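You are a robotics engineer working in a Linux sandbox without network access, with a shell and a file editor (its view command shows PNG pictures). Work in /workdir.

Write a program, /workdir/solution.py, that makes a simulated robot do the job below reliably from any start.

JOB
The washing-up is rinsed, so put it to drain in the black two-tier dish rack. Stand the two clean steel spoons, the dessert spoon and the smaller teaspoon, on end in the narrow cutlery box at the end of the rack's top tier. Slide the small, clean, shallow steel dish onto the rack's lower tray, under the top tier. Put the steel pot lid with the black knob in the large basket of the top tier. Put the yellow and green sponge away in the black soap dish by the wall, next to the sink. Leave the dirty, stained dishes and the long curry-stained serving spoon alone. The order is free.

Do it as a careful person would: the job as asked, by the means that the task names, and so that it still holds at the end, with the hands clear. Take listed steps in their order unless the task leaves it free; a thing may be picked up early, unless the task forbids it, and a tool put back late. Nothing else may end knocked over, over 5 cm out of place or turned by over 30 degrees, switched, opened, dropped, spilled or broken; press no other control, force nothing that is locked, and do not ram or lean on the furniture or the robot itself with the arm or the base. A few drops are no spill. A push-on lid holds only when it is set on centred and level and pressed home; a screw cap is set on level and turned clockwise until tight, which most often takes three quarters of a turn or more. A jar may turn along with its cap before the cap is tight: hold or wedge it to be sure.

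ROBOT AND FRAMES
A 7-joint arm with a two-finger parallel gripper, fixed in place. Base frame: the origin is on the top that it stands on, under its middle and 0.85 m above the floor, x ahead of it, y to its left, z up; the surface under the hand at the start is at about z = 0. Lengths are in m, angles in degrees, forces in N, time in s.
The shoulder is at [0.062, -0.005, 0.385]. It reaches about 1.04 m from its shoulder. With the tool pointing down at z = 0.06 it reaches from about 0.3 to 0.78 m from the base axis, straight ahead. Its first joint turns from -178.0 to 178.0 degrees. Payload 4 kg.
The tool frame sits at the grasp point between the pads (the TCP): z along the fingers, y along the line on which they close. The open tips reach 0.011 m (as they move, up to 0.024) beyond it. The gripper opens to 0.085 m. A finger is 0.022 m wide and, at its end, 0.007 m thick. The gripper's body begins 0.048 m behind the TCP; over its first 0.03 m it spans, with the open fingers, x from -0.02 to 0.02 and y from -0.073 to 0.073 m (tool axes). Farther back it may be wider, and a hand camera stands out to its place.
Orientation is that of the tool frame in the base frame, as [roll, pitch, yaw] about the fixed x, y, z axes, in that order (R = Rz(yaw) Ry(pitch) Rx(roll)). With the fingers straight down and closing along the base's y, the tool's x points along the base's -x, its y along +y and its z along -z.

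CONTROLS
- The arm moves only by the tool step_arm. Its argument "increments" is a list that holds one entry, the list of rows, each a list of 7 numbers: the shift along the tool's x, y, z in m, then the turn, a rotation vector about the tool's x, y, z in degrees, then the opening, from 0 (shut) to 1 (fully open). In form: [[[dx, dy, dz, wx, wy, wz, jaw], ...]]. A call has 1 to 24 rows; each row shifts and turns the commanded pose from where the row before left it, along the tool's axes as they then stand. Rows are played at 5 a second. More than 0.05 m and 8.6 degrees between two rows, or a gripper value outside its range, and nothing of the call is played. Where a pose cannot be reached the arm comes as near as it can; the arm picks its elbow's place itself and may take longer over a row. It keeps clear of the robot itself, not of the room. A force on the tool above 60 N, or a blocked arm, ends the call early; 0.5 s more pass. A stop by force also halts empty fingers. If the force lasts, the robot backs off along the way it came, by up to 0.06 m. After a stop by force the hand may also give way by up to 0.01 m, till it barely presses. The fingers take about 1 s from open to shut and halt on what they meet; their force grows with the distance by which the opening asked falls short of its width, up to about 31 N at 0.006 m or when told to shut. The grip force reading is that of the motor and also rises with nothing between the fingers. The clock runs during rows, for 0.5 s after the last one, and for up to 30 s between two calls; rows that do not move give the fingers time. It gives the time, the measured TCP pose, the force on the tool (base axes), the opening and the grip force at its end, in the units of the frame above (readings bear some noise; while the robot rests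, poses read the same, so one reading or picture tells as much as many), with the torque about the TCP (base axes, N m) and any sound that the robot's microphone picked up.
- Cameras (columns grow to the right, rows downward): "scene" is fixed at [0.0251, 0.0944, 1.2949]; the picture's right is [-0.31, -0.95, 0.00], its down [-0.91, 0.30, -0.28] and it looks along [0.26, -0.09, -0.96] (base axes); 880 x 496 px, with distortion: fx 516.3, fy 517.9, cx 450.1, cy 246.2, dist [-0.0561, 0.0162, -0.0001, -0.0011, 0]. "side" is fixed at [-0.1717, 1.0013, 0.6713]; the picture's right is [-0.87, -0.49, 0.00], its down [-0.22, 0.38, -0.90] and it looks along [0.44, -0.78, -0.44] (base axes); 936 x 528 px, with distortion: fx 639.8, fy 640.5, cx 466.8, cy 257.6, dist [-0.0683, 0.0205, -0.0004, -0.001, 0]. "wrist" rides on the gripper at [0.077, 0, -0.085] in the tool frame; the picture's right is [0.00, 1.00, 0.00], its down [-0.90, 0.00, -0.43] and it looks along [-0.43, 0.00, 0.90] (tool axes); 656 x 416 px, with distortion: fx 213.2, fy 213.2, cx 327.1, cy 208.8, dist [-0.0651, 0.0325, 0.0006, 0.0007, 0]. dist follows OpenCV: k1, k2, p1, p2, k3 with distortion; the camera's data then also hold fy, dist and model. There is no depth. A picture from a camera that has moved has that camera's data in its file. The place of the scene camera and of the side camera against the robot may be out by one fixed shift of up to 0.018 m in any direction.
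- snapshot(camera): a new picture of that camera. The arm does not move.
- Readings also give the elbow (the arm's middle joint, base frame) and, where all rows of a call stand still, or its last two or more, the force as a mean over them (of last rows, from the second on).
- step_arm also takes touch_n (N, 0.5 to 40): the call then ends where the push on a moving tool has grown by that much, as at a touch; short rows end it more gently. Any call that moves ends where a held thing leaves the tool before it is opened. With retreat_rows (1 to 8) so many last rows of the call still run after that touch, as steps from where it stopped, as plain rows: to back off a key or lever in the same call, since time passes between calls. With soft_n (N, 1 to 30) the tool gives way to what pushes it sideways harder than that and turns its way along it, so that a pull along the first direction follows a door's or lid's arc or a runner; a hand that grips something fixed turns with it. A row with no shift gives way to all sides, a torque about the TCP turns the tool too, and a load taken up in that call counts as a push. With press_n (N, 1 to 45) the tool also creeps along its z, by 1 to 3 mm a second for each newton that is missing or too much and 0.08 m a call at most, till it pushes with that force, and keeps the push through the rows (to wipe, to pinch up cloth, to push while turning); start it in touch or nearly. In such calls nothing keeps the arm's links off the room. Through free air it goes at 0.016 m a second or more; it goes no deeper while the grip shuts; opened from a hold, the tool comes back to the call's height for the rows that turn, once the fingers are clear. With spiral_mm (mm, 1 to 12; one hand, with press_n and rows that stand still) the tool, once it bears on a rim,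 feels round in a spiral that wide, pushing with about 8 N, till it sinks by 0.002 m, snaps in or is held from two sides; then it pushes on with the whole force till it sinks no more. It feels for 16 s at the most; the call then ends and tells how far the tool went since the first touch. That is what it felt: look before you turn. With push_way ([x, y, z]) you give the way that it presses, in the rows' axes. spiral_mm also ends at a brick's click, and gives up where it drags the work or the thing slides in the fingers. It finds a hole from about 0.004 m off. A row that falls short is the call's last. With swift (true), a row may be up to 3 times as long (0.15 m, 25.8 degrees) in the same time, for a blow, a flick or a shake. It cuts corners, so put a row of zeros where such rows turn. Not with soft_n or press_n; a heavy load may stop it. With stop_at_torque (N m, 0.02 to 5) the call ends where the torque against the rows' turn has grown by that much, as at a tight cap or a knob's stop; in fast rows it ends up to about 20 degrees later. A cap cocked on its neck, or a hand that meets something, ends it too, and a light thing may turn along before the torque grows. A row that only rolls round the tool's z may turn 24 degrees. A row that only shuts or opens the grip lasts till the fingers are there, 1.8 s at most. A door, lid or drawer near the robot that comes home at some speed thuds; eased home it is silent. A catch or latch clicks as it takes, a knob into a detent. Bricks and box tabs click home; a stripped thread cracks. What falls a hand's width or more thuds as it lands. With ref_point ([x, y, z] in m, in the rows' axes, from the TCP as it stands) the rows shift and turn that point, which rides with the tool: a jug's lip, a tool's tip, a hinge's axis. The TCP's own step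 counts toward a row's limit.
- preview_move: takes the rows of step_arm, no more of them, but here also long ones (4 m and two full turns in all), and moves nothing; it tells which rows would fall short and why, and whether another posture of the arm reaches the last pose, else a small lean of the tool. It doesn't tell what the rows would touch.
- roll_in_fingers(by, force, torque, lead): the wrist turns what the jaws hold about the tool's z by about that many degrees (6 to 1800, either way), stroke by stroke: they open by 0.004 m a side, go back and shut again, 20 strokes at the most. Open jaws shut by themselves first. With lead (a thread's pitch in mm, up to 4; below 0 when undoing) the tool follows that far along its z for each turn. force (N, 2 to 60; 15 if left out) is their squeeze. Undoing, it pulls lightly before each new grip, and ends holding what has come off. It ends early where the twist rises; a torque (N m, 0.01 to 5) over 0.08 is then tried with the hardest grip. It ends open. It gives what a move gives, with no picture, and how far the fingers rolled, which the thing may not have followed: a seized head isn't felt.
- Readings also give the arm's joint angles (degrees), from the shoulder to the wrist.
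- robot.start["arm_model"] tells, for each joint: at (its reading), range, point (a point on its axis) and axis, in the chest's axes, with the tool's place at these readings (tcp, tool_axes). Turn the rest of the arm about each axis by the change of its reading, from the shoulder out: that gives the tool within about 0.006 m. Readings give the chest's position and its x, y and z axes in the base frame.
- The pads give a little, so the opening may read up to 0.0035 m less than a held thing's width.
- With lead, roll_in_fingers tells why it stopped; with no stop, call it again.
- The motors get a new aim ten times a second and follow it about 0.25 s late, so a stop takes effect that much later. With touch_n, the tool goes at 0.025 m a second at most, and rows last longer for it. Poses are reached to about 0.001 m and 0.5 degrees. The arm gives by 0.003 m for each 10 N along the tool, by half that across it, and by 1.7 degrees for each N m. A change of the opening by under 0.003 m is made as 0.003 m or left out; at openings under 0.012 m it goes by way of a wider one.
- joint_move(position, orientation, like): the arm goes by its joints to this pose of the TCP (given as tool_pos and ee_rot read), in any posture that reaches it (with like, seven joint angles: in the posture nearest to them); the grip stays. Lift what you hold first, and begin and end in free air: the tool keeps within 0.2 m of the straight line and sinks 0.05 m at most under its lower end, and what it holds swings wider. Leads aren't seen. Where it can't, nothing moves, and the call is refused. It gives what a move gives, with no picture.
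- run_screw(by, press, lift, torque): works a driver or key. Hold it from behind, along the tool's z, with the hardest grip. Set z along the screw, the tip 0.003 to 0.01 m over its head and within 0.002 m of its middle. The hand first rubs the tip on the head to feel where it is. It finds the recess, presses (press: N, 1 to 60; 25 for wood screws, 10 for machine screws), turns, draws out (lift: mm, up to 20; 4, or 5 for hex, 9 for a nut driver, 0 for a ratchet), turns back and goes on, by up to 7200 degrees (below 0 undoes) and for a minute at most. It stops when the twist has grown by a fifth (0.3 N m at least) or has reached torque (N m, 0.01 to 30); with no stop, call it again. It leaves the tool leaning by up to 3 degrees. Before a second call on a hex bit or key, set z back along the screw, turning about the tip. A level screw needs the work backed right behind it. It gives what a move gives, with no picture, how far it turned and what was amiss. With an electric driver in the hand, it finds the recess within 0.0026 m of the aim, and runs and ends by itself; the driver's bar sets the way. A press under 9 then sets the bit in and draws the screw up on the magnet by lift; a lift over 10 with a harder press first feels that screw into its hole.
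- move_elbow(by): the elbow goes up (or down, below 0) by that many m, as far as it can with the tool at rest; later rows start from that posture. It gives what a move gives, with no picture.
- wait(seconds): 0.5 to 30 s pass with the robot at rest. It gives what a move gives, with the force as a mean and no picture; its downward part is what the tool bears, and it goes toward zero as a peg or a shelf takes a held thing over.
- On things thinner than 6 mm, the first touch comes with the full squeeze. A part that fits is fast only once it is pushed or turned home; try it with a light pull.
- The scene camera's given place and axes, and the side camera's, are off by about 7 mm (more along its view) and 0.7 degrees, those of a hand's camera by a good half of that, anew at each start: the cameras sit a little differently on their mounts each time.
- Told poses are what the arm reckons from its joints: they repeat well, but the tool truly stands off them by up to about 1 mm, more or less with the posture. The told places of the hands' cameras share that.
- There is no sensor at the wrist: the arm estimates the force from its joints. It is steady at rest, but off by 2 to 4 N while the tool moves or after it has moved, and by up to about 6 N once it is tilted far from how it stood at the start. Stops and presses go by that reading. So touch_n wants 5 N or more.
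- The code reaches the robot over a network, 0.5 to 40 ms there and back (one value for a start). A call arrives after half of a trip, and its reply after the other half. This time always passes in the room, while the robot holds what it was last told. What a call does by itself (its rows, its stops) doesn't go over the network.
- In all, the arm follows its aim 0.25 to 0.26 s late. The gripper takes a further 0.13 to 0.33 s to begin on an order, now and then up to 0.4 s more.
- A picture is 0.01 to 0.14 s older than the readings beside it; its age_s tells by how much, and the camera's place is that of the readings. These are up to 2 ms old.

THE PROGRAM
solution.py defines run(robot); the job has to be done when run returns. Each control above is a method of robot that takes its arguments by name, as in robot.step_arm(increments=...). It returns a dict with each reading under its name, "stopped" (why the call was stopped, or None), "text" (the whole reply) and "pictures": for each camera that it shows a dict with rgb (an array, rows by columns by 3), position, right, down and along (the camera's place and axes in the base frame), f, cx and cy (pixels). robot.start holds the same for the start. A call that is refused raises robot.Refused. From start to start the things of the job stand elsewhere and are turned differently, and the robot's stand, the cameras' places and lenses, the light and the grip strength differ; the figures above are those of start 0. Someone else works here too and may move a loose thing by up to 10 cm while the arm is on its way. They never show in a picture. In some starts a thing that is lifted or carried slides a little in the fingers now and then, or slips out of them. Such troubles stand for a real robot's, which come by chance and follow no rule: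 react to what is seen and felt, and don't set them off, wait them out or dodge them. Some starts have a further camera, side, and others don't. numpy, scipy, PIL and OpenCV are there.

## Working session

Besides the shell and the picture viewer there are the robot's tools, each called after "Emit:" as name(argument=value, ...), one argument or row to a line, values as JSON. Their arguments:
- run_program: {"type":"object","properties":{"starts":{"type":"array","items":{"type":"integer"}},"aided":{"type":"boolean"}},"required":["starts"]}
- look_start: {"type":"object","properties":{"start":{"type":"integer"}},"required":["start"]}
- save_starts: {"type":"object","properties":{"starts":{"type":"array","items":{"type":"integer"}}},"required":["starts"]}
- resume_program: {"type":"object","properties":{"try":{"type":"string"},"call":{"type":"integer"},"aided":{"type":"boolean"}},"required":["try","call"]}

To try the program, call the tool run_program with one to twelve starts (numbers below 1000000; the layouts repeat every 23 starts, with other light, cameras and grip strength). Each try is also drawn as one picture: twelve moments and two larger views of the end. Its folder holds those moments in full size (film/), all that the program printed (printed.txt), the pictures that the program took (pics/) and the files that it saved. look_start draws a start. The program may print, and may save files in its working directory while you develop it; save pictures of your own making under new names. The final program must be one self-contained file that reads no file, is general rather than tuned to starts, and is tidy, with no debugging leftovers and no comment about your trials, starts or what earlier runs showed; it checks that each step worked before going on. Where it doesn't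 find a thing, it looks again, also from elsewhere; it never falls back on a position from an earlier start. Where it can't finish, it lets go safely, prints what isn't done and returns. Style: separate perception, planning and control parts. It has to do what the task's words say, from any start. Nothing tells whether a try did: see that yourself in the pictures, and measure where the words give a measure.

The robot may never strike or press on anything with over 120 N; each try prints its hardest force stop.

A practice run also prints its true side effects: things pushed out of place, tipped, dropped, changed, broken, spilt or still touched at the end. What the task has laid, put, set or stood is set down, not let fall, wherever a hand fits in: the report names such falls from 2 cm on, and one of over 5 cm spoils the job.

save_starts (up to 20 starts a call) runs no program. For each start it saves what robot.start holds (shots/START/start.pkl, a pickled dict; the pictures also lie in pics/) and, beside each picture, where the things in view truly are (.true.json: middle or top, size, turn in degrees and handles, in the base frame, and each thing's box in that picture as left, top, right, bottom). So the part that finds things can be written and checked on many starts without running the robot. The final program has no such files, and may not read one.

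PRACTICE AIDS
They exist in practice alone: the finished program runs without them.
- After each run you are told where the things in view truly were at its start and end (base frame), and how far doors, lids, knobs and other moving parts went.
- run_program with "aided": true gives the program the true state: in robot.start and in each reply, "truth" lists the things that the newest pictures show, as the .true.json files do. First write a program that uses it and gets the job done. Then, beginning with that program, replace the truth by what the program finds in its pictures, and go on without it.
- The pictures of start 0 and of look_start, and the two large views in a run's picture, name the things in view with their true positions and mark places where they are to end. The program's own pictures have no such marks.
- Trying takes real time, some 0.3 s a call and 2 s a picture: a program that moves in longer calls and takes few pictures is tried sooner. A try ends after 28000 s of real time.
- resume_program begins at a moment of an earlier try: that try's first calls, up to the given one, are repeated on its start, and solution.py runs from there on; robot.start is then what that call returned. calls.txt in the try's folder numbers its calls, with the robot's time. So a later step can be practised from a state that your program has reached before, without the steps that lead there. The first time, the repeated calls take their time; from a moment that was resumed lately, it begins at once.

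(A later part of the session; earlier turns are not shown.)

```bash
cd /workdir; cat dev/src/20_kin* dev/src/22_plan* dev/src/24_task*
```

```text
# Planning: the arm and the room -------------------------------------------------------------------

FULL_OPENING = 0.085
CAMERA_SPOT = np.array([0.077, 0, -0.085])


class Kinematics:
    """Forward and inverse kinematics from the robot's own arm model. Joint angles are in radians."""

    def __init__(self, start):
        model, chest = start["arm_model"], np.array(start["chest position"], float)
        points, axes = np.array(model["point"]) + chest, unit(model["axis"])
        tcp, tool = np.array(model["tcp"]) + chest, np.array(model["tool_axes"]).T
        for j in range(6, -1, -1):
            back = spin(axes[j], -np.radians(model["at"][j]))
            points[j + 1:] = (points[j + 1:] - points[j]) @ back.T + points[j]
            axes[j + 1:] = axes[j + 1:] @ back.T
            tcp, tool = back @ (tcp - points[j]) + points[j], back @ tool
        self.axes, self.tool = np.round(axes), np.round(tool)
        self.points = np.vstack([points, tcp])
        self.limits = np.radians(model["range"])
        self.shoulder = np.array([points[0, 0], points[0, 1], points[1, 2]])
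        self.upper, self.fore = points[3, 2] - points[1, 2], points[5, 2] - points[3, 2]
        self.wrist = tcp[2] - points[5, 2]

    def forward(self, q):
        """Joint points followed by the TCP (n, 8, 3), joint axes (n, 7, 3) and tool rotations (n, 3, 3)."""
        q = np.atleast_2d(q)
        link = np.broadcast_to(np.eye(3), (len(q), 3, 3))
        points, axes = [np.broadcast_to(self.points[0], (len(q), 3))], []
        for j in range(7):
            axes.append(link @ self.axes[j])
            link = link @ spin(self.axes[j], q[:, j])
            points.append(points[-1] + link @ (self.points[j + 1] - self.points[j]))
        return np.stack(points, 1), np.stack(axes, 1), link @ self.tool

    def pose(self, q):
        points, _, tool = self.forward(q)
        return frame(points[0, 7], tool[0])

    def follow(self, q, pose, steps=2):
        """The postures that the least joint motion leads to from q, and how far each misses its pose."""
        q = np.array(np.atleast_2d(q), float)
        for step in range(steps + 1):
            points, axes, tool = self.forward(q)
            twist = np.cross(tool, pose[..., :3, :3], axis=-2).sum(-1) / 2
            error = np.hstack([pose[..., :3, 3] - points[:, 7], 0.3 * twist])
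            if step < steps:
                jac = np.concatenate([np.cross(axes, points[:, 7:] - points[:, :7]), 0.3 * axes], 2)
                gram = jac.transpose(0, 2, 1) @ jac + 1e-5 * np.eye(6)
                q += (jac @ np.linalg.solve(gram, error[..., None]))[..., 0]
        return q, np.linalg.norm(error, axis=1)

    def slack(self, q):
        """The distance to the nearest joint limit."""
        return np.minimum(q - self.limits[:, 0], self.limits[:, 1] - q).min(-1)

    def postures(self, pose):
        """Postures that reach a pose, for a range of elbow swivels; the wrist always bends the same way."""
        reach = pose[:3, 3] - self.wrist * pose[:3, 2] - self.shoulder
        span = np.linalg.norm(reach)
        bend = (span ** 2 - self.upper ** 2 - self.fore ** 2) / (2 * self.upper * self.fore)
        if abs(bend) >= 1:
            return np.zeros((0, 7))
        along, line = (span ** 2 + self.upper ** 2 - self.fore ** 2) / (2 * span), reach / span
        aside = spin(line, np.radians(np.arange(-63, 64, 7))) @ unit(Z - line[2] * line)
        elbow = along * line + np.sqrt(self.upper ** 2 - along ** 2) * aside
        q = np.zeros((len(elbow), 7))
        ahead = np.where(elbow[:, :2] @ line[:2] < 0, -1, 1)
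        q[:, 0] = np.arctan2(ahead * elbow[:, 1], ahead * elbow[:, 0])
        q[:, 1] = ahead * np.arccos(np.clip(elbow[:, 2] / self.upper, -1, 1))
        link = spin(self.axes[0], q[:, 0]) @ spin(self.axes[1], q[:, 1])
        fore = np.einsum("nji,nj->ni", link, reach - elbow)
        q[:, 2], q[:, 3] = -np.arctan2(fore[:, 1], fore[:, 0]), np.arccos(bend)
        link = link @ spin(self.axes[2], q[:, 2]) @ spin(self.axes[3], q[:, 3])
        rest = link.transpose(0, 2, 1) @ pose[:3, :3] @ self.tool.T
        q[:, 4] = -np.arctan2(rest[:, 1, 2], rest[:, 0, 2])
        q[:, 5] = np.arccos(np.clip(rest[:, 2, 2], -1, 1))
        q[:, 6] = -np.arctan2(rest[:, 2, 1], -rest[:, 2, 0])
        q, miss = self.follow(q, pose, steps=3)
        return q[(miss < 0.001) & (self.slack(q) > 0)]


def fingertip(opening):
    """How far the fingertips reach beyond the TCP."""
    return np.interp(opening, [0, 0.026, 0.045, 0.065, 0.085], [0.024, 0.0238, 0.0215, 0.0175, 0.011])


def hand_spheres(opening):
    """Spheres (x, y, z, radius) in the tool frame: those that fill the pads, and the rest of the hand."""
    tip, half = fingertip(opening), opening / 2
    pads = [(x, side * (half + 0.0035), tip - back, 0.0035)
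            for x in (-0.0078, 0.0078) for side in (-1, 1) for back in (0.003, 0.017, 0.031)]
    knuckle, hinge = np.array([half + 0.014, tip - 0.047]), np.array([0.051 + opening / 8, -0.068])
    body = [(x, side * y, z, 0.012) for x in (-0.008, 0.008) for side in (-1, 1)
            for y, z in np.linspace(knuckle, hinge, 4)]
    body += [(0, y, -0.078, 0.02) for y in (-0.025, 0, 0.025)]
    body += [(0.026 * np.cos(a), 0.026 * np.sin(a), -0.099, 0.013) for a in np.arange(8) * np.pi / 4]
    body += [(0, 0, z, 0.04) for z in np.arange(-0.125, -0.26, -0.025)]
    body += [(-0.048, y, z, 0.012) for y in (-0.007, 0.007) for z in (-0.093, -0.105, -0.118)]
    body += [(0.083, 0, -0.098, 0.02), (0.053, 0, -0.11, 0.012)]
    body += [(0.062, y, -0.153, 0.019) for y in (-0.031, -0.01, 0.01, 0.031)]
    return np.array(pads), np.array(body)


@dataclass
class Solid:
    """An upright box with rounded corners: its footprint is half +- (x, y), widened by a radius."""
    name: str
    pose: np.ndarray
    half: tuple
    bottom: float
    top: float
    radius: float = 0.0


def box(name, pose, xs, ys, zs):
    centre = pose @ shift(np.mean(xs), np.mean(ys))
    return Solid(name, centre, (np.ptp(xs) / 2, np.ptp(ys) / 2), min(zs), max(zs))


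def drum(name, centre, radius, bottom, top):
    return Solid(name, flat(*centre[:2]), (0, 0), bottom, top, radius)


def distance(solids, points):
    """Signed distances (solid, point) from points to solids."""
    rows = np.array([[*s.pose[:2, 3], *s.pose[:2, 0], *s.half, s.bottom, s.top, s.radius] for s in solids])
    cx, cy, cos, sin, half_x, half_y, bottom, top, radius = rows.T[:, :, None].astype(np.float32)
    x, y, z = np.asarray(points, np.float32).reshape(-1, 3).T
    u = np.abs((x - cx) * cos + (y - cy) * sin) - half_x
    v = np.abs((y - cy) * cos - (x - cx) * sin) - half_y
    side = np.hypot(np.maximum(u, 0), np.maximum(v, 0)) + np.minimum(np.maximum(u, v), 0) - radius
    height = np.maximum(bottom - z, z - top)
    return np.hypot(np.maximum(side, 0), np.maximum(height, 0)) + np.minimum(np.maximum(side, height), 0)


class Planner:
    """Checks postures against the solids of the room, and finds ways between them."""
    LIMIT_SLACK = np.radians(3)
    FREE_MARGIN = 0.025
    WEIGHTS = np.array([1, 1, 0.8, 0.8, 0.5, 0.5, 0.3])
    OWN_PARTS = [box("plate", np.eye(4), (-0.11, 0.135), (-0.15, 0.225), (0, 0.1)),
                 drum("pole", (-0.05, 0.165), 0.05, 0, 1.5)]
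    COLUMN = drum("column", (0.06, 0), 0.07, 0, 0.45)

    def __init__(self, kinematics, world):
        self.kin, self.world = kinematics, world
        self.arm_margin = 0.015

    def keep_wider(self):
        """Gives the arm's links more room from now on."""
        self.arm_margin = min(self.arm_margin + 0.015, 0.05)

    def spheres_gap(self, centres, radii, solids):
        """The least gap between each set of spheres (n, k, 3) and the solids."""
        low, high = centres.min((0, 1)), centres.max((0, 1))
        reach = distance(solids, (low + high) / 2)[:, 0] - np.linalg.norm(high - low) / 2 - radii.max()
        near = [solid for solid, gap in zip(solids, reach) if gap < 0.08]
        if not near:
            return np.full(len(centres), 0.08)
        gaps = distance(near, centres).min(0).reshape(centres.shape[:2]) - radii
        return np.minimum(gaps.min(1), 0.08)

    def hand_gap(self, poses, spheres, skip=()):
        """The gap between spheres that ride on the tool and the room, at each pose."""
        if not len(spheres):
            return np.full(len(poses), 0.08)
        poses = np.asarray(poses)
        centres = spheres[:, :3] @ poses[:, :3, :3].transpose(0, 2, 1) + poses[:, None, :3, 3]
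        solids = [s for s in self.world.solids() if s.name not in skip] + self.OWN_PARTS + [self.COLUMN]
        return self.spheres_gap(centres, spheres[:, 3], solids)

    def arm_gap(self, q):
        """The gap between the arm's links and the room, less the margin that they must keep."""
        points = self.kin.forward(q)[0]
        shoulder, elbow, wrist = points[:, 1:2], points[:, 3:4], points[:, 5:6]
        t = np.linspace(0.2, 1, 6)[:, None]
        centres = np.concatenate([shoulder + t * (elbow - shoulder), elbow + t * (wrist - elbow)], 1)
        radii = np.array([0.055] * 5 + [0.075] + [0.055] * 5 + [0.058])
        return self.spheres_gap(centres, radii, self.world.solids() + self.OWN_PARTS) - self.arm_margin

    def freedom(self, q, opening):
        """Positive for postures in which the arm and the empty hand are well clear of everything."""
        points, _, tool = self.kin.forward(q)
        poses = np.concatenate([tool, points[:, 7, :, None]], 2)
        return np.minimum(self.arm_gap(q), self.hand_gap(poses, np.vstack(hand_spheres(opening))) - self.FREE_MARGIN)

    def straight(self, q, poses, slack=LIMIT_SLACK):
        """Follows straight tool moves through the poses from each posture in q. Returns the indices of those
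        that manage it within the limits and clear of the room, and how cramped they get, from 0 to 1."""
        q = np.atleast_2d(q)
        indices, cramp = np.arange(len(q)), np.zeros(len(q))
        for pose in through(poses, 0.04, 8):
            if not len(q):
                break
            moved, miss = self.kin.follow(q, pose)
            spare, gap = np.minimum(self.kin.slack(moved), moved[:, 5]), self.arm_gap(moved)
            good = (miss < 0.002) & (spare > slack) & (gap > -0.005) & (np.abs(moved - q).max(1) < 0.45)
            cramp = np.max([cramp, 1 - spare / 0.3, 1 - gap / 0.03], 0)
            indices, q, cramp = indices[good], moved[good], cramp[good]
        return indices, cramp

    def entries(self, start, poses):
        """The widest range of postures at the first pose from which the tool can go straight through the rest,
        and their costs: for joint travel from the start, a swivelled elbow, being cramped and being near an
        end of the range. The cheapest come first."""
        q = self.kin.postures(poses[0])
        good, cramp = self.straight(q, poses)
        breaks = (np.diff(good) > 1) | (np.abs(np.diff(q[good], axis=0)) > 2).any(1)
        widest = max(np.split(np.arange(len(good)), np.flatnonzero(breaks) + 1), key=len)
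        q, cramp = q[good[widest]], cramp[widest]
        inset = np.minimum(np.arange(len(q)), np.arange(len(q))[::-1])
        cost = 0.1 * np.abs(q - start) @ self.WEIGHTS + 0.3 * np.abs(q[:, 2]) + 1.5 * cramp ** 2 + 0.6 * 0.4 ** inset
        return q[np.argsort(cost)], np.sort(cost)

    def route(self, start, goal, opening, seed=0):
        """Postures to pass on a free way from start to goal, straight in joint space; None if there is none."""
        rng = np.random.default_rng(seed)
        ends = np.array([start, goal])
        gap_at_ends = self.freedom(ends, opening) - 0.002

        def advance(a, b):
            """Whether the way from a to b is free, and the farthest posture on it that is well clear."""
            q = np.linspace(a, b, int(np.abs(b - a).max() / 0.035) + 2)
            from_ends = np.abs(q[:, None] - ends).max(2)
            need = np.minimum((gap_at_ends + 0.04 * np.maximum(from_ends - 0.2, 0)).min(1), 0)
            for first in range(0, len(q), 16):
                bad = np.flatnonzero(self.freedom(q[first:first + 16], opening) < need[first:first + 16])
                if len(bad):
                    return False, q[max(first + bad[0] - 2, 0)]
            return True, b

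        def grow():
            """Grows a tree from each end toward random stopovers until the trees meet."""
            trees = [[[start]], [[goal]]]
            for count in range(400):
                target = self.stopover(start, goal, rng)
                for turn_of_tree in (0, 1):
                    tree = trees[(count + turn_of_tree) % 2]
                    branch = min(tree, key=lambda way: np.linalg.norm((way[-1] - target) * self.WEIGHTS))
                    arrived, target = advance(branch[-1], target)
                    if np.abs(target - branch[-1]).max() > 0.02 or arrived:
                        tree.append(branch + [target])
                    elif not turn_of_tree:
                        break
                    if arrived and turn_of_tree:
                        return trees[0][-1] + trees[1][-1][-2::-1]
            return None

        def shorten(way):
            for _ in range(25):
                i = rng.integers(1, len(way) - 1)
                middle = way[i] + rng.uniform(0.2, 0.7) * ((way[i - 1] + way[i + 1]) / 2 - way[i])
                if len(way) > 3 and advance(way[i - 1], way[i + 1])[0]:
                    del way[i]
                elif advance(way[i - 1], middle)[0] and advance(way[i + 1], middle)[0]:
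                    way[i] = middle
            return way

        if advance(start, goal)[0]:
            return [goal]
        first = grow()
        if first is None:
            return None
        ways = [shorten(way) for way in (first, grow(), grow()) if way]
        return min(ways, key=lambda way: np.abs(np.diff(way, axis=0) * self.WEIGHTS).sum() + 0.3 * len(way))[1:]

    def stopover(self, start, goal, rng):
        """A random posture above one of the ends or between them, with the tool raised and drawn in."""
        t = np.clip(rng.uniform(-0.5, 1.5), 0, 1)
        q = start + t * (goal - start)
        pose = self.kin.pose(q)
        outward = spin(Z, rng.normal(0, 0.35)) @ unit((pose[:3, 3] - self.kin.shoulder) * [1, 1, 0])
        spot = self.kin.shoulder * [1, 1, 0] + rng.uniform(0.28, 0.55) * outward + rng.uniform(0.2, 0.52) * Z
        part = min(rng.uniform(0.2, 1.4), 1)
        aim = frame(pose[:3, 3] + part * (spot - pose[:3, 3] + rng.normal(0, 0.04, 3)), pose[:3, :3])
        if 0 < t < 1 and rng.random() < 0.6:
            side = self.kin.pose(start if rng.random() < 0.5 else goal)[:3, :3]
            twist = Rot.from_matrix(pose[:3, :3] @ side.T).as_quat()
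            aim[:3, :3] = Rot.from_quat(twist * [0, 0, 1, 1] + [0, 0, 0, 1e-9]).as_matrix() @ side
        elif rng.random() < 0.6:
            downward = part * rng.random() * np.cross(pose[:3, 2], -Z) + part * rng.normal(0, 0.4) * Z
            aim[:3, :3] = Rot.from_rotvec(downward).as_matrix() @ pose[:3, :3]
        for pose in between(pose, aim, step=0.07, degrees=15):
            q = self.kin.follow(q, pose, steps=1)[0]
        return np.clip(q[0], self.kin.limits[:, 0] + self.LIMIT_SLACK, self.kin.limits[:, 1] - self.LIMIT_SLACK)


# Planning: the kitchen ----------------------------------------------------------------------------

def room_solids(back, right):
    """The counter and what is fixed to the walls, given the x of the back wall and the y of the right one."""
    corner = flat(back, right)
    return [box("counter", corner, (-3, 3), (-3, 3), (-1, 0)),
            box("wall", corner, (0, 1), (-3, 3), (0, 2)),
            box("wall", corner, (-3, 3), (-1, 0.008), (0, 2)),
            box("wall fittings", corner, (-0.752, -0.442), (-1, 0.028), (0.25, 0.57)),
            box("tap", corner, (-1.4, -1.0), (0, 0.253), (0, 0.45)),
            box("shelf", corner, (-0.327, 0), (0.693, 3), (0.675, 1)),
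            box("shelf", corner, (-0.142, 0), (0.803, 3), (0.59, 1))]


def soap_solids(soap):
    return [box("soap dish", soap, (-0.157, 0.157), (-0.1, 0.1), (0, SOAP_TOP)),
            drum("bottle", place(soap, (-0.064, -0.013, 0)), 0.03, 0, 0.17)]


def rack_solids(rack):
    length = (-0.246, 0.246)
    solids = [box("tier floor", rack, (-0.119, 0.119), length, (0.175, TIER_FLOOR)),
              box("tray floor", rack, (-0.14, 0.14), length, (0, TRAY_FLOOR)),
              box("ribs", rack, (-0.045, 0.045), (-0.22, 0.12), (TIER_FLOOR, RIB_TOP)),
              box("rack", rack, (-0.13, 0.13), (DIVIDER - 0.007, DIVIDER), (TIER_FLOOR, 0.271))]
    for s in (-1, 1):
        solids += [box("rack", rack, (s * 0.122, s * 0.128), length, (0.175, 0.22)),
                   box("rack", rack, (s * 0.126, s * 0.133), length, (0.21, RACK_TOP)),
                   box("rack", rack, (s * 0.13, s * 0.146), length, (0.252, RACK_TOP)),
                   box("rack", rack, (-0.146, 0.146), (s * 0.223, s * 0.246), (0, 0.22)),
                   box("rack", rack, (-0.146, 0.146), (s * 0.228, s * 0.246), (0.21, RACK_TOP)),
                   box("tray rim", rack, (s * 0.129, s * 0.146), length, (0, 0.047))]
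    return solids


def footing(name, pose):
    """The level frame on the ground under a thing, which may lie askew or upside down."""
    spheres = thing_spheres(name)
    lowest = (place(pose, spheres[:, :3])[:, 2] - spheres[:, 3]).min()
    return flat(*pose[:2, 3], yaw_of(pose), lowest if lowest > 0.008 else 0)


def thing_solids(name, pose):
    """The room that a thing takes up."""
    level = footing(name, pose)
    centre, z = level[:3, 3], level[2, 3]
    if name == LID:
        return [drum(name, centre, radius, z, z + height)
                for radius, height in ((LID_RADIUS, 0.012), (0.07, 0.022), (0.021, LID_HEIGHT))]
    if name == DISH:
        return [drum(name, centre, DISH_RADIUS, z, z + DISH_HEIGHT)]
    if name == SPONGE:
        return [Solid(name, level, np.divide(SPONGE_SIZE[:2], 2), z, z + SPONGE_SIZE[2])]
    n = SPOON_LENGTH[name]
    if abs(pose[2, 0]) > 0.5:
        shaft = place(pose, np.outer(np.linspace(-0.5, 0.3, 7), n * X))
        return [drum(name, p, 0.011, p[2] - 0.025, p[2] + 0.003) for p in shaft]
    return [box(name, level, (-0.5 * n, 0.2 * n), (-0.03 * n, 0.03 * n), (z, z + 0.12 * n)),
            box(name, level, (0.2 * n, 0.5 * n), (-0.1 * n, 0.1 * n), (z, z + 0.1 * n))]


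def thing_spheres(name):
    """Spheres (x, y, z, radius) that outline a thing in its own frame."""
    def beads(radius, z, size, count):
        return np.c_[ring(radius - size, z, count), np.full(count, size)]

    if name == LID:
        return np.vstack([beads(LID_RADIUS, 0.007, 0.007, 30), beads(0.06, 0.01, 0.01, 10)])
    if name == DISH:
        return np.vstack([beads(DISH_RADIUS, 0.025, 0.005, 14), beads(0.04, 0.005, 0.005, 14)])
    if name == SPONGE:
        return np.array([(x, y, z, 0.008) for x in np.linspace(-0.038, 0.038, 4)
                         for y in (-0.023, 0, 0.023) for z in (0.008, 0.024)])
    shape = SPOON_SHAPE * SPOON_LENGTH[name]
    edge = [(x, side * max(half - 0.003, 0), z, 0.003) for x, half, z in shape for side in (-1, 1)]
    return np.array(edge + [(0.33 * SPOON_LENGTH[name], 0, 0.008, 0.008)])


@dataclass
class World:
    """What is known of the kitchen: the walls, the rack, the soap dish, the things and other clutter."""
    back: float = 0.74
    right: float = -0.388
    rack: np.ndarray = None
    soap: np.ndarray = None
    things: dict = field(default_factory=dict)
    stowed: dict = field(default_factory=dict)
    clutter: list = field(default_factory=list)
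    built: tuple = ((), [])

    def solids(self):
        """All that is in the way. The list is built anew only when something has changed."""
        poses = {**self.things, **self.stowed}
        state = (self.back, self.right, self.rack, self.soap, self.clutter, *poses.values())
        if list(map(id, state)) != list(map(id, self.built[0])):
            solids = self.furniture() + self.clutter
            for name, pose in poses.items():
                solids += thing_solids(name, pose)
            self.built = state, solids
        return self.built[1]

    def furniture(self):
        """The fixed solids. Generous boxes stand in for what has not been seen."""
        solids = room_solids(self.back, self.right) + [box("unseen", np.eye(4), (0.1, 2), (0.83, 2), (0, 0.18))]
        if self.rack is None:
            solids.append(box("rack", np.eye(4), (0.36, 1), (-1, 0.13), (0, 0.28)))
            solids += room_solids(self.back, self.right - 0.07)
        else:
            solids += rack_solids(self.rack)
        if self.soap is None:
            return solids + [box("soap dish", np.eye(4), (-0.2, 0.25), (-1, -0.17), (0, 0.18))]
        return solids + soap_solids(self.soap)
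```

```bash
cd /workdir; cat dev/src/26_moves*
```

```text
# Planning: grasps, places and the ways between them -----------------------------------------------

@dataclass
class Grasp:
    """The tool's pose in a thing's frame, the openings before and in the grip, and how awkward it is.
    Grasps of the same kind differ only by a turn that leaves the thing looking the same."""
    tool: np.ndarray
    opening: float
    closed: float
    cost: float
    kind: tuple

    def load(self, name):
        """The spheres that outline the held thing, in the tool frame."""
        spheres = thing_spheres(name)
        return np.c_[place(inv(self.tool), spheres[:, :3]), spheres[:, 3]]


@dataclass
class Berth:
    """The poses that a thing passes on its way to rest, the solids that it may touch there, and the way
    in which the hand leaves once the fingers are clear."""
    way: list
    rests_on: tuple
    away: np.ndarray
    cost: float = 0.0

    def way_out(self, tool):
        drawn_back = tool @ shift(z=-0.04)
        return [drawn_back, frame(self.away) @ drawn_back]

    def tool_poses(self, grasp):
        """The tool along the way to the thing's rest and out again."""
        poses = [pose @ grasp.tool for pose in self.way]
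        return poses + self.way_out(poses[-1])


@dataclass
class Transfer:
    """One move of a thing: the grasp, the tool's poses from above the thing to the berth, all its poses,
    and the postures to begin in. It is final unless the thing is only moved on the counter to be taken anew."""
    grasp: Grasp
    carry: list
    berth: Berth
    way: list
    postures: np.ndarray

    @property
    def final(self):
        return "counter" not in self.berth.rests_on

    @property
    def dragged(self):
        return self.grasp.opening == 0


LIFT = 0.07
OPEN_COUNTER = np.array([0.38, 0.42, 0])
SPOON_GRIP = {TEASPOON: -0.32, SPOON: -0.18}


def pinch(spot, orientation, depth, lowest=None, opening=0.0):
    """The tool's pose with the point that lies `depth` along it at a spot. With `lowest`, the pose is
    lifted or lowered so that the lowest corner of the fingertips is at that height."""
    tool = shift(*spot) @ orientation @ shift(z=-depth)
    if lowest is not None:
        corners = [(x, y * (opening / 2 + 0.005), fingertip(opening)) for x in (-0.011, 0.011) for y in (-1, 1)]
        tool = raised(tool, lowest - place(tool, corners)[:, 2].min())
    return tool


def grasps(name, pose, final):
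    """Ways to take a thing, the best first. More of them will do where it is only moved on the counter."""
    found = []
    if name == LID:
        for heading, tilt in itertools.product(range(0, 360, 30), (0, -15, -30, -45)):
            found.append(Grasp(pinch((0, 0, KNOB_LEVEL), hand(heading, tilt), 0.008), 0.07, 0, -tilt / 10, (tilt,)))
    elif name == DISH:
        for heading, side, tilt in itertools.product(range(0, 360, 20), (-1, 1), (50,) if final else (0, -25)):
            tool = pinch((0, side * 0.042, 0.027), hand(0, tilt, -side * 10), 0.009 if final else 0.006)
            found.append(Grasp(turn(Z, heading) @ raised(tool, 0.002 * final), 0.026, 0, abs(tilt) / 25, (tilt, side)))
    elif name == SPONGE:
        ways = (itertools.product((0, -15, 15, -30, 30), (0,), (0,)) if final else
                itertools.product((0, -15, 15, -30, 30, -45, -60), (0, -12, 12), (0, -15, 15)))
        for (tilt, bank, skew), end in itertools.product(ways, (0, 180)):
            tool = pinch((0, 0, 0.016), hand(end + skew, tilt, bank), 0.006, 0.002, 0.06)
            cost = abs(tilt) / 50 + abs(bank) / 8 + abs(skew) / 10
            found.append(Grasp(tool, FULL_OPENING, 0.032, cost, (tilt, bank, skew)))
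    else:
        ways = (itertools.product((SPOON_GRIP[name],), (180,), (-30, -20, -40)) if final else
                itertools.product((-0.1, 0.05, -0.3), (0, 180), (0, -15, 15, -30, 30, -45, -60)))
        for along, heading, tilt in ways:
            spot = place(inv(footing(name, pose)) @ pose, spoon_point(name, along)) * [1, 1, 0]
            cost = abs(tilt + 28) / 20 if final else abs(tilt) / 20 + 6 * abs(along + 0.1)
            found.append(Grasp(pinch(spot, hand(heading, tilt), 0.02, 0.0003, 0.022), 0.022, 0, cost, (along, heading, tilt)))
    to_thing = inv(pose) @ footing(name, pose)
    return sorted((replace(grasp, tool=to_thing @ grasp.tool) for grasp in found), key=lambda grasp: grasp.cost)


def fingertip_holds(name, pose):
    """Ways to press on the sponge or a spoon with an edge of the shut fingertips, the best first."""
    if name == SPONGE:
        spots = [(x, 0, SPONGE_SIZE[2]) for x in (0, -0.025, 0.025)]
    else:
        spots = [spoon_point(name, along) * [1, 1, 0.5 if along > 0.2 else 1]
                 for along in ((-0.3, 0.33, -0.43, -0.1) if pose[2, 2] > 0 else (0.3, 0.15))]
    found = []
    for (rank, spot), heading, tilt in itertools.product(enumerate(spots), range(0, 360, 30), (-12, -27, -42, -55)):
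        tool = shift(*place(pose, spot)) @ hand(heading, tilt) @ shift(0.01, 0, -fingertip(0))
        found.append(Grasp(inv(pose) @ tool, 0, 0, 0.3 * rank - tilt / 30, (rank, heading, tilt)))
    return sorted(found, key=lambda grasp: grasp.cost)


def leaning_spoon(name, grasp, rack, x, twist):
    """The way of a spoon into the cutlery box. It stands on the tip of its bowl, square to the end wall,
    and leans on that wall just a little, so that its foot does not slide."""
    def axes(line, side):
        side = unit(side - (side @ line) * line)
        return np.stack([line, side, np.cross(line, side)], 1)

    height, gap = RACK_TOP - TIER_FLOOR, 0.007
    foot = 0.03 if grasp.tool[2, 2] < 0 else 0.035
    tip, shaft = spoon_point(name, 0.5), spoon_point(name, 0.5 - height / SPOON_LENGTH[name])
    standing = frame((x, BOX_END - foot, TIER_FLOOR), axes(unit([0, foot - gap, height]), X)) @ turn(X, twist)
    rest = rack @ standing @ inv(frame(tip, axes(unit(shaft - tip), grasp.tool[:3, 1])))
    inward = frame(-0.012 * rack[:3, 1]) @ rest
    return [raised(inward, height + 0.03), raised(inward, 0.035), raised(rest, 0.018), rest]


def berths(name, grasp, world):
    """Ways to put a thing where the job wants it, when it is held in a certain grasp."""
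    found, rack = [], world.rack
    held_yaw = yaw_of(grasp.tool @ hand())
    if name == LID:
        for heading in range(0, 360, 30):
            rest = rack @ flat(0, BASKET_MIDDLE, heading - held_yaw, RIB_TOP + 0.005)
            found.append(Berth([raised(rest, 0.095), rest], ("ribs",), 0.05 * Z))
    elif name == DISH:
        side = np.sign(grasp.kind[1])
        for depth, y, heading, pitch in itertools.product((-0.068, -0.076), np.arange(-0.15, 0.16, 0.03),
                                                          (55, 40, 25), (0, 4)):
            rest = rack @ flat(depth, y, side * heading, TRAY_FLOOR + 0.0007 * pitch) @ turn(Y, -pitch) @ turn(Z, -held_yaw)
            out = -rack[:3, 0]
            offsets = (0.07 * out + 0.04 * Z, 0.016 * out + 0.024 * Z, 0.002 * out + 0.012 * Z, 0 * Z)
            found.append(Berth([frame(offset) @ rest for offset in offsets], ("tray floor", "tray rim"),
                               0.04 * out + 0.01 * Z, -60 * (depth + 0.068) + pitch / 10))
    elif name == SPONGE:
        for end, skew in itertools.product((0, 180), (0, -15, 15, -30, 30, 90)):
            rest = world.soap @ SOAP_PAD @ flat(-0.003, 0.005, end + skew - yaw_of(SOAP_PAD))
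            found.append(Berth([raised(rest, 0.065), rest], ("soap dish",), 0.04 * Z, abs(skew) / 30))
    else:
        for x, twist in itertools.product(np.arange(-0.096, 0.06, 0.012), (0, 10)):
            cost = 30 * abs(x + (0.096 if name == TEASPOON else 0.036)) + twist / 7
            found.append(Berth(leaning_spoon(name, grasp, rack, x, twist), ("tier floor",), 0.012 * rack[:3, 1], cost))
    return sorted(found, key=lambda berth: berth.cost)


def stages(name, pose):
    """Places on the open counter where a thing can be laid to be taken anew, the handiest first."""
    found, lying = [], inv(footing(name, pose)) @ pose
    is_round = name in (LID, DISH)
    yaws = (0, 90, 180, 270) if is_round else (90, 270, 60, 240) if name == SPONGE else (90, 60, 120)
    for x, y, yaw in itertools.product(np.arange(0.26, 0.55, 0.07), np.arange(0.3, 0.55, 0.07), yaws):
        rest = flat(x, y, yaw) @ lying
        cost = 8 * np.linalg.norm(rest[:2, 3] - OPEN_COUNTER[:2]) + (0 if is_round else abs(yaw % 180 - 90) / 60)
        found.append(Berth([raised(rest, 0.06), rest], ("counter",), 0.035 * Z, cost))
    return sorted(found, key=lambda berth: berth.cost)


def swing_between(a, b):
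    """By how many degrees the line on which the fingers close turns about the vertical from a to b."""
    return wrapped(yaw_of(b @ turn(Z, 90)) - yaw_of(a @ turn(Z, 90)))


def carried(lifted, entry, bends, count):
    """The tool's poses (n, count, 4, 4) on ways from one pose to another. Each way is given by a row of
    numbers: whether it swings the long way round, and how it departs from the straight way at two gates
    in its place, in the part of the tilting done and in the part of the swing done."""
    short = swing_between(lifted, entry)
    swing = np.radians(short - 360 * np.sign(short) * (bends[:, :1] > 0.8) * (abs(short) > 80))
    tilt = Rot.from_matrix((inv(turn(Z, short) @ lifted) @ entry)[:3, :3]).as_rotvec()
    t = np.arange(1, count + 1) / count
    tents = np.stack([np.interp(t, np.linspace(0, 1, 4), np.eye(4)[gate]) for gate in (1, 2)], 1)
    aside = tents @ (bends[:, 1:11].reshape(-1, 2, 5) * [0.09, 0.09, 0.06, 0.2, 0.2])
    poses = np.tile(np.eye(4), (len(bends), count, 1, 1))
    poses[..., :3, 3] = lifted[:3, 3] + t[:, None] * (entry - lifted)[:3, 3] + aside[..., :3]
    poses[..., :3, :3] = (spin(Z, swing * (t + aside[..., 4])) @ lifted[:3, :3]
                          @ spin(unit(tilt), np.linalg.norm(tilt) * (t + aside[..., 3])))
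    return poses


class Strategy:
    """Chooses views, grasps and places that the arm can reach without touching anything else."""
    CLOSE_MARGIN = 0.004
    AMPLE_EASE = 6

    def __init__(self, planner, world):
        self.planner, self.world = planner, world
        self.misses, self.stagings = collections.Counter(), collections.Counter()

    def gap(self, poses, spheres, skip=()):
        """The least gap between the room and spheres that ride on the tool through the poses."""
        coarse = self.planner.hand_gap(poses, spheres, skip).min()
        return coarse if coarse < 0 else self.planner.hand_gap(through(poses), spheres, skip).min()

    def is_open(self, start, pose, opening):
        """Whether the hand can go straight from a posture to a pose."""
        poses = [self.planner.kin.pose(start), pose]
        return (self.gap(poses, np.vstack(hand_spheres(opening))) > self.CLOSE_MARGIN
                and len(self.planner.straight(start, poses)[0]) > 0)

    def judge(self, poses, opening, start, skip, pads_skip):
        """The cost of taking the hand through the poses, or None if it cannot be done."""
        pads, body = hand_spheres(opening)
        gap = self.gap(poses, body, skip)
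        if gap > self.CLOSE_MARGIN:
            gap = min(gap, self.gap(poses, pads, skip + pads_skip))
        if gap <= self.CLOSE_MARGIN:
            return None
        costs = self.planner.entries(start, poses)[1]
        return 60 * max(0.015 - gap, 0) + costs[0] + 3 / len(costs) if len(costs) else None

    def viewpoint(self, eye, heading, start, target=None):
        """Postures that put the camera in free air at a point, or near it, with about that heading. It looks
        down, or toward a target. None if there are none."""
        spheres = np.vstack(hand_spheres(FULL_OPENING))
        toward = unit((np.array([0.35, 0.3, 0]) - eye) * [1, 1, 0])
        for by, aside, more in itertools.product((0, 0.03, 0.06, 0.1, 0.15, 0.2), (0, 25, -25, 60, -60, 100, -100), (0, 17, -13)):
            camera = flat(*(eye + by * toward)[:2], heading + aside, eye[2])
            ahead = 0 if target is None else np.degrees(np.arctan2(place(inv(camera), target)[0], eye[2]))
            pose = camera @ hand(0, 0.7 * ahead - 12 + more) @ shift(*-CAMERA_SPOT)
            if self.planner.hand_gap([pose], spheres)[0] > 0.03:
                postures = self.planner.entries(start, [pose])[0]
                if len(postures) > 2:
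                    return postures
        return None

    @staticmethod
    def workable(options, extra_cost, count):
        """Up to so many (cost, index) of the options that will do. Options come cheapest first, and those
        that cost much more than the first one that will do are not tried."""
        found = []
        for index, option in enumerate(options):
            if found and option.cost > options[found[0][1]].cost + (1.5 if len(found) < count else 0.01):
                break
            extra = extra_cost(option)
            if extra is not None:
                found.append((option.cost + extra, index))
        return sorted(found)[:count]

    def pick_cost(self, name, pose, grasp, start):
        grip = pose @ grasp.tool
        return self.judge([raised(grip, LIFT), grip], grasp.opening, start, (name,), ("counter",))

    def berth_cost(self, name, berth, grasp, start):
        poses = berth.tool_poses(grasp)
        margin = 0.03 if "counter" in berth.rests_on else 0.001
        if self.gap(poses[:-2], grasp.load(name), (name, *berth.rests_on)) < margin:
            return None
        return self.judge(poses, grasp.opening, start, (name,), berth.rests_on)

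    def carry_costs(self, name, spheres, postures, ways, ending):
        """What it costs to carry a thing along each of some ways from each of some postures. A good way
        is short and low, stays clear of the room and leaves the joints some play."""
        kin, q, cost = self.planner.kin, postures, 0
        for pose in [*ways[:, 1::2].transpose(1, 0, 2, 3), *ending]:
            moved, miss = kin.follow(q, pose, steps=1)
            spare, jump = np.minimum(kin.slack(moved), moved[:, 5]), np.abs(moved - q).max(1)
            cost = cost + 0.3 * jump + 3 * np.maximum(jump - 0.25, 0) + 20 * np.maximum(miss - 0.01, 0)
            cost += np.clip(1 - spare / 0.2, 0, 4) ** 2 / 2 + np.clip(1 - self.planner.arm_gap(moved) / 0.02, 0, 4) ** 2 / 2
            q = moved
        gaps = self.planner.hand_gap(ways.reshape(-1, 4, 4), spheres, (name,)).reshape(len(q), -1)
        crowding = np.clip(1 - gaps / 0.04, 0, 4) ** 2
        cost += crowding.sum(1) + 8 * crowding.max(1) + 800 * np.clip(0.02 - gaps.min(1), 0, 0.02)
        turns = np.linalg.norm(np.diff(ways[..., :3, :3], axis=1), axis=(2, 3))
        steps = np.maximum(np.linalg.norm(np.diff(ways[..., :3, 3], axis=1), axis=2), 0.17 * turns)
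        return cost + ((1 + 10 * ways[:, 1:, 2, 3]) * steps).sum(1)

    def connect(self, name, pose, grasp, berth, start):
        """A transfer with this grasp and berth, or None if no way between them is found."""
        grip, ending = pose @ grasp.tool, berth.tool_poses(grasp)
        lifted, spheres = raised(grip, LIFT), np.vstack([*hand_spheres(grasp.opening), grasp.load(name)])
        postures = self.planner.kin.postures(lifted)
        postures = postures[self.planner.straight(postures, [lifted, grip])[0]]

        def costs(bends):
            chosen = np.clip((0.5 + 0.25 * bends[:, 11]) * len(postures), 0, len(postures) - 1).astype(int)
            return self.carry_costs(name, spheres[::2], postures[chosen], carried(lifted, ending[0], bends, 42),
                                    through(ending, 0.06, 12))

        carry = list(carried(lifted, ending[0], least(costs, 12, rounds=10, count=90)[None], 3)[0])
        gaps = self.planner.hand_gap(through([lifted, *carry]), spheres, (name,))
        if gaps.min() < min(0.01, gaps[0] - 0.001, gaps[-1] - 0.001):
            return None
        way = [lifted, grip, lifted, *carry, *ending]
        postures, _ = self.planner.entries(start, way)
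        return Transfer(grasp, carry, berth, way, postures) if len(postures) > 1 else None

    def transfers(self, name, pose, start, final):
        """Transfers of a thing to its place or else to the open counter, the best first."""
        options = grasps(name, pose, final)
        pairs, open_berths = [], {}
        for cost, index in self.workable(options, lambda grasp: self.pick_cost(name, pose, grasp, start), 8):
            grasp = options[index]
            places = berths(name, grasp, self.world) if final else stages(name, pose)
            kind = grasp.kind if final else index
            if kind not in open_berths:
                open_berths[kind] = self.workable(places, lambda b: self.berth_cost(name, b, grasp, start), 6 if final else 2)
            for extra, berth in ((extra, places[i]) for extra, i in open_berths[kind]):
                swing = swing_between(pose @ grasp.tool, berth.way[0] @ grasp.tool)
                pairs.append((cost + extra + abs(swing) / 120, grasp, berth))
        for _ in range(min(len(pairs), 10)):
            (_, grasp, berth), *pairs = sorted(pairs, key=lambda pair: pair[0])
            transfer = self.connect(name, pose, grasp, berth, start)
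            if transfer is not None:
                yield transfer
            pairs = [(cost + 0.5 * (other is grasp), other, berth) for cost, other, berth in pairs]

    def drags(self, name, pose, start):
        """Transfers that draw a thing toward the open counter under the fingertips, for where no grasp fits."""
        holds = fingertip_holds(name, pose)
        body = thing_spheres(name)
        room = min(self.gap([pose], body, (name, "counter")) - 0.002, 0.01)
        toward = unit(OPEN_COUNTER - pose[:3, 3] * [1, 1, 0])
        for _, index in self.workable(holds, lambda hold: self.pick_cost(name, pose, hold, start), 8):
            for length, veer in itertools.product((0.1, 0.06), (0, 30, -30, 60, -60, 85, -85)):
                berth = Berth([frame(length * place(turn(Z, veer), toward)) @ pose], ("counter",), 0.03 * Z)
                grip, end = pose @ holds[index].tool, berth.way[-1] @ holds[index].tool
                way = [raised(grip, LIFT), grip, end, raised(end, 0.04)]
                if (self.gap([pose, *berth.way], body, (name, "counter")) > room
                        and self.judge(way, 0, start, (name,), ("counter",)) is not None):
                    yield Transfer(holds[index], way[2:], berth, way, self.planner.entries(start, way)[0])

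    def ease(self, name, transfer):
        """How much play a transfer leaves the elbow. It counts for less where a spoon is swung far round
        high up, and for each time that its grasp was tried in vain."""
        swings = name in SPOON_LENGTH and transfer.final and abs(swing_between(transfer.way[0], transfer.carry[-1])) > 110
        return (2 if swings else len(transfer.postures)) - 4 * self.misses[name, transfer.grasp.kind]

    def options(self, name, pose, start):
        """Transfers with their ease: those to the thing's place, and then those to a spot on the counter.
        These are no easier than the way on from there, and count for less each time."""
        for transfer in self.transfers(name, pose, start, final=True):
            yield self.ease(name, transfer), transfer
        for transfer in itertools.islice(self.transfers(name, pose, start, final=False), 4):
            for onward in self.transfers(name, transfer.berth.way[-1], start, final=True):
                yield min(self.ease(name, transfer), self.ease(name, onward) - 2 * self.stagings[name]), transfer

    def plan(self, name, start):
        """The next transfer for a thing: the first that is easy enough, or else the easiest. None if there is none."""
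        pose, best, most = self.world.things[name], None, -np.inf
        for ease, transfer in self.options(name, pose, start):
            if ease > most:
                best, most = transfer, ease
            if ease >= self.AMPLE_EASE:
                break
        if most < 0 and name not in (LID, DISH):
            drags = itertools.islice(self.drags(name, pose, start), 4)
            best = max(drags, key=lambda drag: self.ease(name, drag), default=best)
        return best
```

```bash
cd /workdir; cat dev/src/30_arm* dev/log.py dev/devlib.py dev/rep.py
```

```text
# Control: the arm ---------------------------------------------------------------------------------

class Trouble(Exception):
    """A step did not go as planned."""


class Arm:
    """Moves the robot, and keeps track of its readings and of the poses that it was told to take."""

    def __init__(self, robot, planner):
        self.robot, self.planner = robot, planner
        self.opening = FULL_OPENING
        self.note(robot.start)
        self.trail = [self.pose]

    def note(self, reply):
        self.pose = frame(reply["tool_pos"], Rot.from_euler("xyz", reply["ee_rot"], degrees=True).as_matrix())
        self.joints = np.radians(reply["joint angles"])
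        self.width = reply["grip_width"]
        self.stopped = reply.get("stopped") or ""
        if "blocked" in self.stopped or "passed its limit" in self.stopped:
            self.planner.keep_wider()

    def holds(self):
        """Whether something keeps the fingers from shutting as far as they are told to."""
        return self.width > self.opening + 0.0005 and "left the tool" not in self.stopped

    def view(self):
        return View(self.robot.snapshot(camera="wrist")["pictures"]["wrist"], self.pose, self.width)

    def play(self, poses, **options):
        """Takes the tool through closely spaced poses in one call. Returns False if the call ended early."""
        steps = [inv(a) @ b for a, b in zip([self.trail[-1], *poses], poses)]
        rows = [[*step[:3, 3], *Rot.from_matrix(step[:3, :3]).as_rotvec(degrees=True), self.opening / FULL_OPENING]
                for step in steps]
        self.note(self.robot.step_arm(increments=[np.array(rows).tolist()], **options))
        if self.stopped:
            passed = np.argmin([np.abs(pose - self.pose)[:3].max() for pose in poses])
            poses = [*poses[:passed], self.pose]
        self.trail += poses
        return not self.stopped

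    def glide(self, *poses, step=0.03, degrees=7.0, touch=None):
        """Moves straight through the poses. Returns False if a touch or anything else ended it early."""
        way = through([self.trail[-1], *poses], step, degrees)[1:]
        options = {"touch_n": touch} if touch else {}
        return all(self.play(way[first:first + 24], **options) for first in range(0, len(way), 24))

    def feel_down(self, pose, above, below, by_way_of=()):
        """Goes to some way above a pose, and from there slowly down till it touches or is some way below it."""
        if self.glide(*by_way_of, raised(pose, above), touch=6):
            self.glide(raised(pose, -below), step=0.0015, touch=5)

    def retrace(self, enough=lambda pose: False):
        """Goes back the way that the tool has come since it last travelled, or until it is far enough."""
        back = [pose for pose in self.trail[::-1]]
        count = next((i for i, pose in enumerate(back) if enough(pose)), len(back) - 1)
        earlier = self.trail[:len(back) - count]
        if count and not self.glide(*back[1:count + 1]):
            return False
        self.trail = earlier
        return True

    def set_opening(self, opening, rows=1):
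        if opening != self.opening:
            self.opening = opening
            self.play([self.trail[-1]] * rows)

    def travel(self, goals):
        """Takes the empty hand through free air to one of some postures, the first if it can."""
        for seed, goal in zip(range(6), itertools.cycle(goals[:3])):
            way = self.planner.route(self.joints, goal, self.width, seed)
            try:
                for q in way or ():
                    self.swing(q)
            except self.robot.Refused:
                continue
            if way:
                return
        raise Trouble("no free way was found for the arm")

    def swing(self, q):
        """Goes straight in joint space, in parts short enough for the tool not to stray or sink."""
        kin = self.planner.kin
        tcp = kin.forward(np.linspace(self.joints, q, 11))[0][:, 7]
        stray = np.linalg.norm(tcp - np.linspace(tcp[0], tcp[-1], 11), axis=1).max()
        if stray > 0.1 or tcp[:, 2].min() < min(tcp[0, 2], tcp[-1, 2]) - 0.03:
            self.swing((self.joints + q) / 2)
        pose = kin.pose(q)
        self.note(self.robot.joint_move(
            position=pose[:3, 3].tolist(), like=np.degrees(q).tolist(),
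            orientation=Rot.from_matrix(pose[:3, :3]).as_euler("xyz", degrees=True).tolist()))
        self.trail = [self.pose if self.stopped else pose]
        if self.stopped:
            raise Trouble(self.stopped)


# ---- dev logging (never used for control) ----
import time as _t
LOG=open('log.txt','w'); TR={}; SHOTS=[]; T0=_t.process_time(); NOW=[0]; TAG=['']
def say(*a): print(f'[{NOW[0]:.0f}]',*a,file=LOG,flush=True)
_print=print
def print(*a,**k):
    _print(*a,**k)
    if 'file' not in k: say('!!',*a)
def upd(o):
    NOW[0]=o.get('time',NOW[0])
    for t in o.get('truth') or []: TR[t['name']]=dict(t,at=NOW[0])
def tru(n,tool=None):
    t=TR.get(NAMES[n])
    if not t: return ''
    return f"true {t['centre']} yaw {t.get('yaw')} tilt {t.get('tilt')}"+('' if tool is None else f" inhand {np.round(place(inv(tool),t['centre'])*1000).astype(int)}")+(' OLD' if t['at']<NOW[0] else '')
def wrap(cls,name,after=None,before=None):
    f=getattr(cls,name)
    def g(self,*a,**k):
        if before: before(self,*a,**k)
        r=f(self,*a,**k)
        if after: after(self,r,*a,**k)
        return r
    setattr(cls,name,g)
def _note(s,r,o):
    upd(o); s.reply=o
    if o.get('stopped') or o.get('sound'): say('   stop:',(o.get('stopped') or '')[:70],o.get('sound') or '',o['tool_pos'],o['wrist_force'],'w',o['grip_width'])
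wrap(Arm,'note',_note)
def _view(s):
    o=s.robot.snapshot(camera='wrist'); upd(o)
    SHOTS.append(dict(pic=o['pictures']['wrist'],tag=TAG[0],cam='wrist',pose=s.pose.copy(),truth=o.get('truth'),w=s.width))
    return View(o['pictures']['wrist'],s.pose,s.width)
Arm.view=_view
_sw=Arm.swing
def _swing(s,q):
    try: _sw(s,q)
    except s.robot.Refused as e: say('REFUSED',str(e)[:90],np.degrees(s.joints).round(),np.degrees(q).round()); raise
    if np.abs(s.joints-q).max()>.12: say('   posture off',np.degrees(s.joints-q).round(),np.degrees(q).round())
Arm.swing=_swing
def _ft(s,r,n,views,near=None):
    p=s.world.things.get(n); t=TR.get(NAMES[n]); e=''
    if r and t: e=f"err {np.round((p[:2,3]-t['centre'][:2])*1000,1)}"+(f" {wrapped(yaw_of(p)-t['yaw']):.1f} tilt {t.get('tilt')}" if n not in (LID,DISH) and t.get('yaw') is not None else '')
    say('  find',n,len(views),f'#{len(SHOTS)}',(f"{p[:2,3].round(3)} {yaw_of(p):.0f} up {p[2,1]:.1f},{p[2,2]:.1f} lik {LIK.get(n)} "+e) if r else f'NOT FOUND lik {LIK.get(n)} '+tru(n))
wrap(Eye,'find_thing',_ft)
LIK={}; _sg=sightings
def sightings(n,*a):
    r=_sg(n,*a); LIK[n]=sorted([round(float(x[1]),2) for x in r])[::-1][:2]; return r
wrap(Eye,'find_furniture',lambda s,r,v:say('furniture',round(s.world.back,3),round(s.world.right,3),*[None if p is None else (p[:2,3].round(3),round(float(yaw_of(p)),1)) for p in (s.world.rack,s.world.soap)],LIK,s.counter.correction.round(4)))
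wrap(Eye,'find_clutter',lambda s,r,v:say('clutter',[(*c.pose[:2,3].round(2).tolist(),round(float(c.radius),2)) for c in s.world.clutter]))
_cl=climb; LAST=[0]
def climb(*a,**k):
    r=_cl(*a,**k); LAST[0]=r[1]; return r
wrap(Eye,'lies_at',lambda s,r,n,v,p,play=.002:say('  lies_at',n,f'#{len(SHOTS)-1}',r,round(float(LAST[0]),2),tru(n)))
wrap(Eye,'in_place',lambda s,r,n,v:say('  in_place',n,f'#{len(SHOTS)-1}',r,round(float(LAST[0]),2),'want',s.world.stowed[n][:3,3].round(3),tru(n)))
def _pl(s,t,n,q):
    if t is None: say('PLAN',n,'NONE'); return
    r=inv(s.world.rack)@t.berth.way[-1] if t.final else t.berth.way[-1]
    say('PLAN',n,'final' if t.final else 'DRAG' if t.dragged else 'STAGE',t.grasp.kind,'head',round(yaw_of(t.way[0]@hand())),'->',round(yaw_of(t.way[-1]@hand())),'berth',r[:2,3].round(3),len(t.postures),'p',np.degrees(t.postures[0]).round(),f'cpu {_t.process_time()-T0:.0f}')
wrap(Strategy,'plan',_pl)
def _tag(x):
    def f(s,*a,**k): TAG[0]=x+' '+(a[0] if a and isinstance(a[0],str) else '')
    return f
for _n in ('survey','search','look_closely','move','take','check_place'): wrap(Job,_n,before=_tag(_n))
wrap(Job,'take',lambda s,r,n,p,g:say('  lifted',n,'w',s.arm.width,tru(n,s.arm.pose),'nominal',np.round(inv(g.tool)[:3,3]*1000).astype(int)))
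wrap(Job,'set_down',lambda s,r,n,t:say('  down',n,tru(n)),lambda s,n,t:say('  above',n,'w',s.arm.width,tru(n,s.arm.pose)))
wrap(Job,'press_flat',lambda s,r,g:say('  pressed',PRESS[0],'->',tilts(s.arm.view())),lambda s,g:PRESS.__setitem__(0,tilts(0)))
PRESS=[0]
def tilts(_): return [(TR[NAMES[n]].get('tilt'),TR[NAMES[n]]['centre'][:2]) for n in SPOON_LENGTH if NAMES[n] in TR and TR[NAMES[n]]['at']>=NOW[0]-.3]
wrap(Job,'drag',lambda s,r,n,p,t:(s.arm.view(),say('  dragged',n,'want',t.berth.way[-1][:2,3],tru(n))))
wrap(Job,'back_out',lambda s,r,n,*a:say('  backed out',s.arm.pose[:3,3],tru(n)))
def _so(s,o,rows=1):
    if rows==5: say('  release at',s.pose[:3,3],'F',s.reply['wrist_force'],'w',s.width)
wrap(Arm,'set_opening',before=_so)
def run(robot):
    try: Job(robot).run()
    finally:
        say('end cpu',round(_t.process_time()-T0),'pics',len(SHOTS)); pickle.dump(SHOTS,open('shots.pkl','wb'))


import pickle
np.set_printoptions(precision=4,suppress=True,linewidth=170)
NAMES={LID:'pot lid',DISH:'steel chutney dish',SPONGE:'sponge',TEASPOON:'teaspoon',SPOON:'spoon'}
def truth_pose(T,n):
    t=T[NAMES[n]]; y=t.get('yaw')
    if y is None:
        k=np.array(t['corners']);e=max([k[1]-k[0],k[2]-k[1]],key=lambda v:np.hypot(*v[:2]));y=np.degrees(np.arctan2(e[1],e[0]))
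    return flat(*t['centre'][:2],0 if n in(LID,DISH) else y)
def truth_world(T,W=None):
    W=W or World()
    tray=T['dish rack lower tray']['top']; soap=T['black soap dish']; sx,sy=(soap['top'][:2] if 'top' in soap else np.add(soap['centre'][:2],(0.008,-0.001)))
    room=flat(sx-0.055,sy+0.284); W.rack=flat(*tray[:2]); W.soap=flat(sx-0.008,sy+0.001); W.back=0.802+room[0,3]; W.right=-0.403+room[1,3]
    W.clutter=[drum('dirty',place(room,(.418,.735,0)),.052,0,.045),drum('dirty',place(room,(.618,.8,0)),.125,0,.045)]
    for n in NAMES:
        if NAMES[n] in T and n not in W.stowed and T[NAMES[n]]['centre'][2]<0.035: W.things[n]=truth_pose(T,n)
    return W
def tb(g):
    R=(g.tool@hand())[:3,:3]; e=Rot.from_matrix(R).as_euler('ZXY',degrees=True); return tuple(int(round(v)) for v in (e[0],-e[2],e[1]))
"""rep.py RUN : compact report"""
import sys,glob,re
for d in sorted(glob.glob(f'/workdir/runs/{sys.argv[1]}_start*'),key=lambda s:int(s.split('start')[1])):
    L=open(d+'/log.txt').read().splitlines(); print('==',d.split('/')[-1],L[-1])
    for l in L:
        k=False
        if '!!' in l and 'Everything' not in l or 'REFUSED' in l or 'DRAG' in l or 'dragged' in l or 'NONE' in l or ('NOT FOUND' in l) or 'False' in l and ('in_place' in l or 'lies_at' in l): k=True
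        if 'stop:' in l and 'changed by as much' not in l: k=True
        m=re.search(r'err \[\s*(\S+)\s+(\S+?)\s*\]( (\S+) tilt)?',l)
        if m and (max(abs(float(m[1])),abs(float(m[2])))>3.5 or m[4] and 'sponge' not in l and abs(float(m[4]))>2.5): k=True
        if 'backed out' in l or 'pressed' in l and re.search(r'->.*\(([7-9]|[12]\d),',l): k=True
        if 'NOT FOUND' in l and ' 3 #' in l and 'lik []' in l or 'not in the hand' in l: k=False
        if k: print('  ',re.sub(r'\s+',' ',l).replace('stopped in row','row').replace('the commanded pose is','').replace('Trouble with the ','').replace('the held thing left the tool;','LEFT')[:170])
    print('   placed:',*[re.sub(r'.*in_place (.*) #\d+ (\w)\w+ (\S+).*tilt (\w+).*',r'\1 \2\3 t\4;',l) for l in L if 'in_place' in l], 'stages',sum('STAGE' in l for l in L))
```

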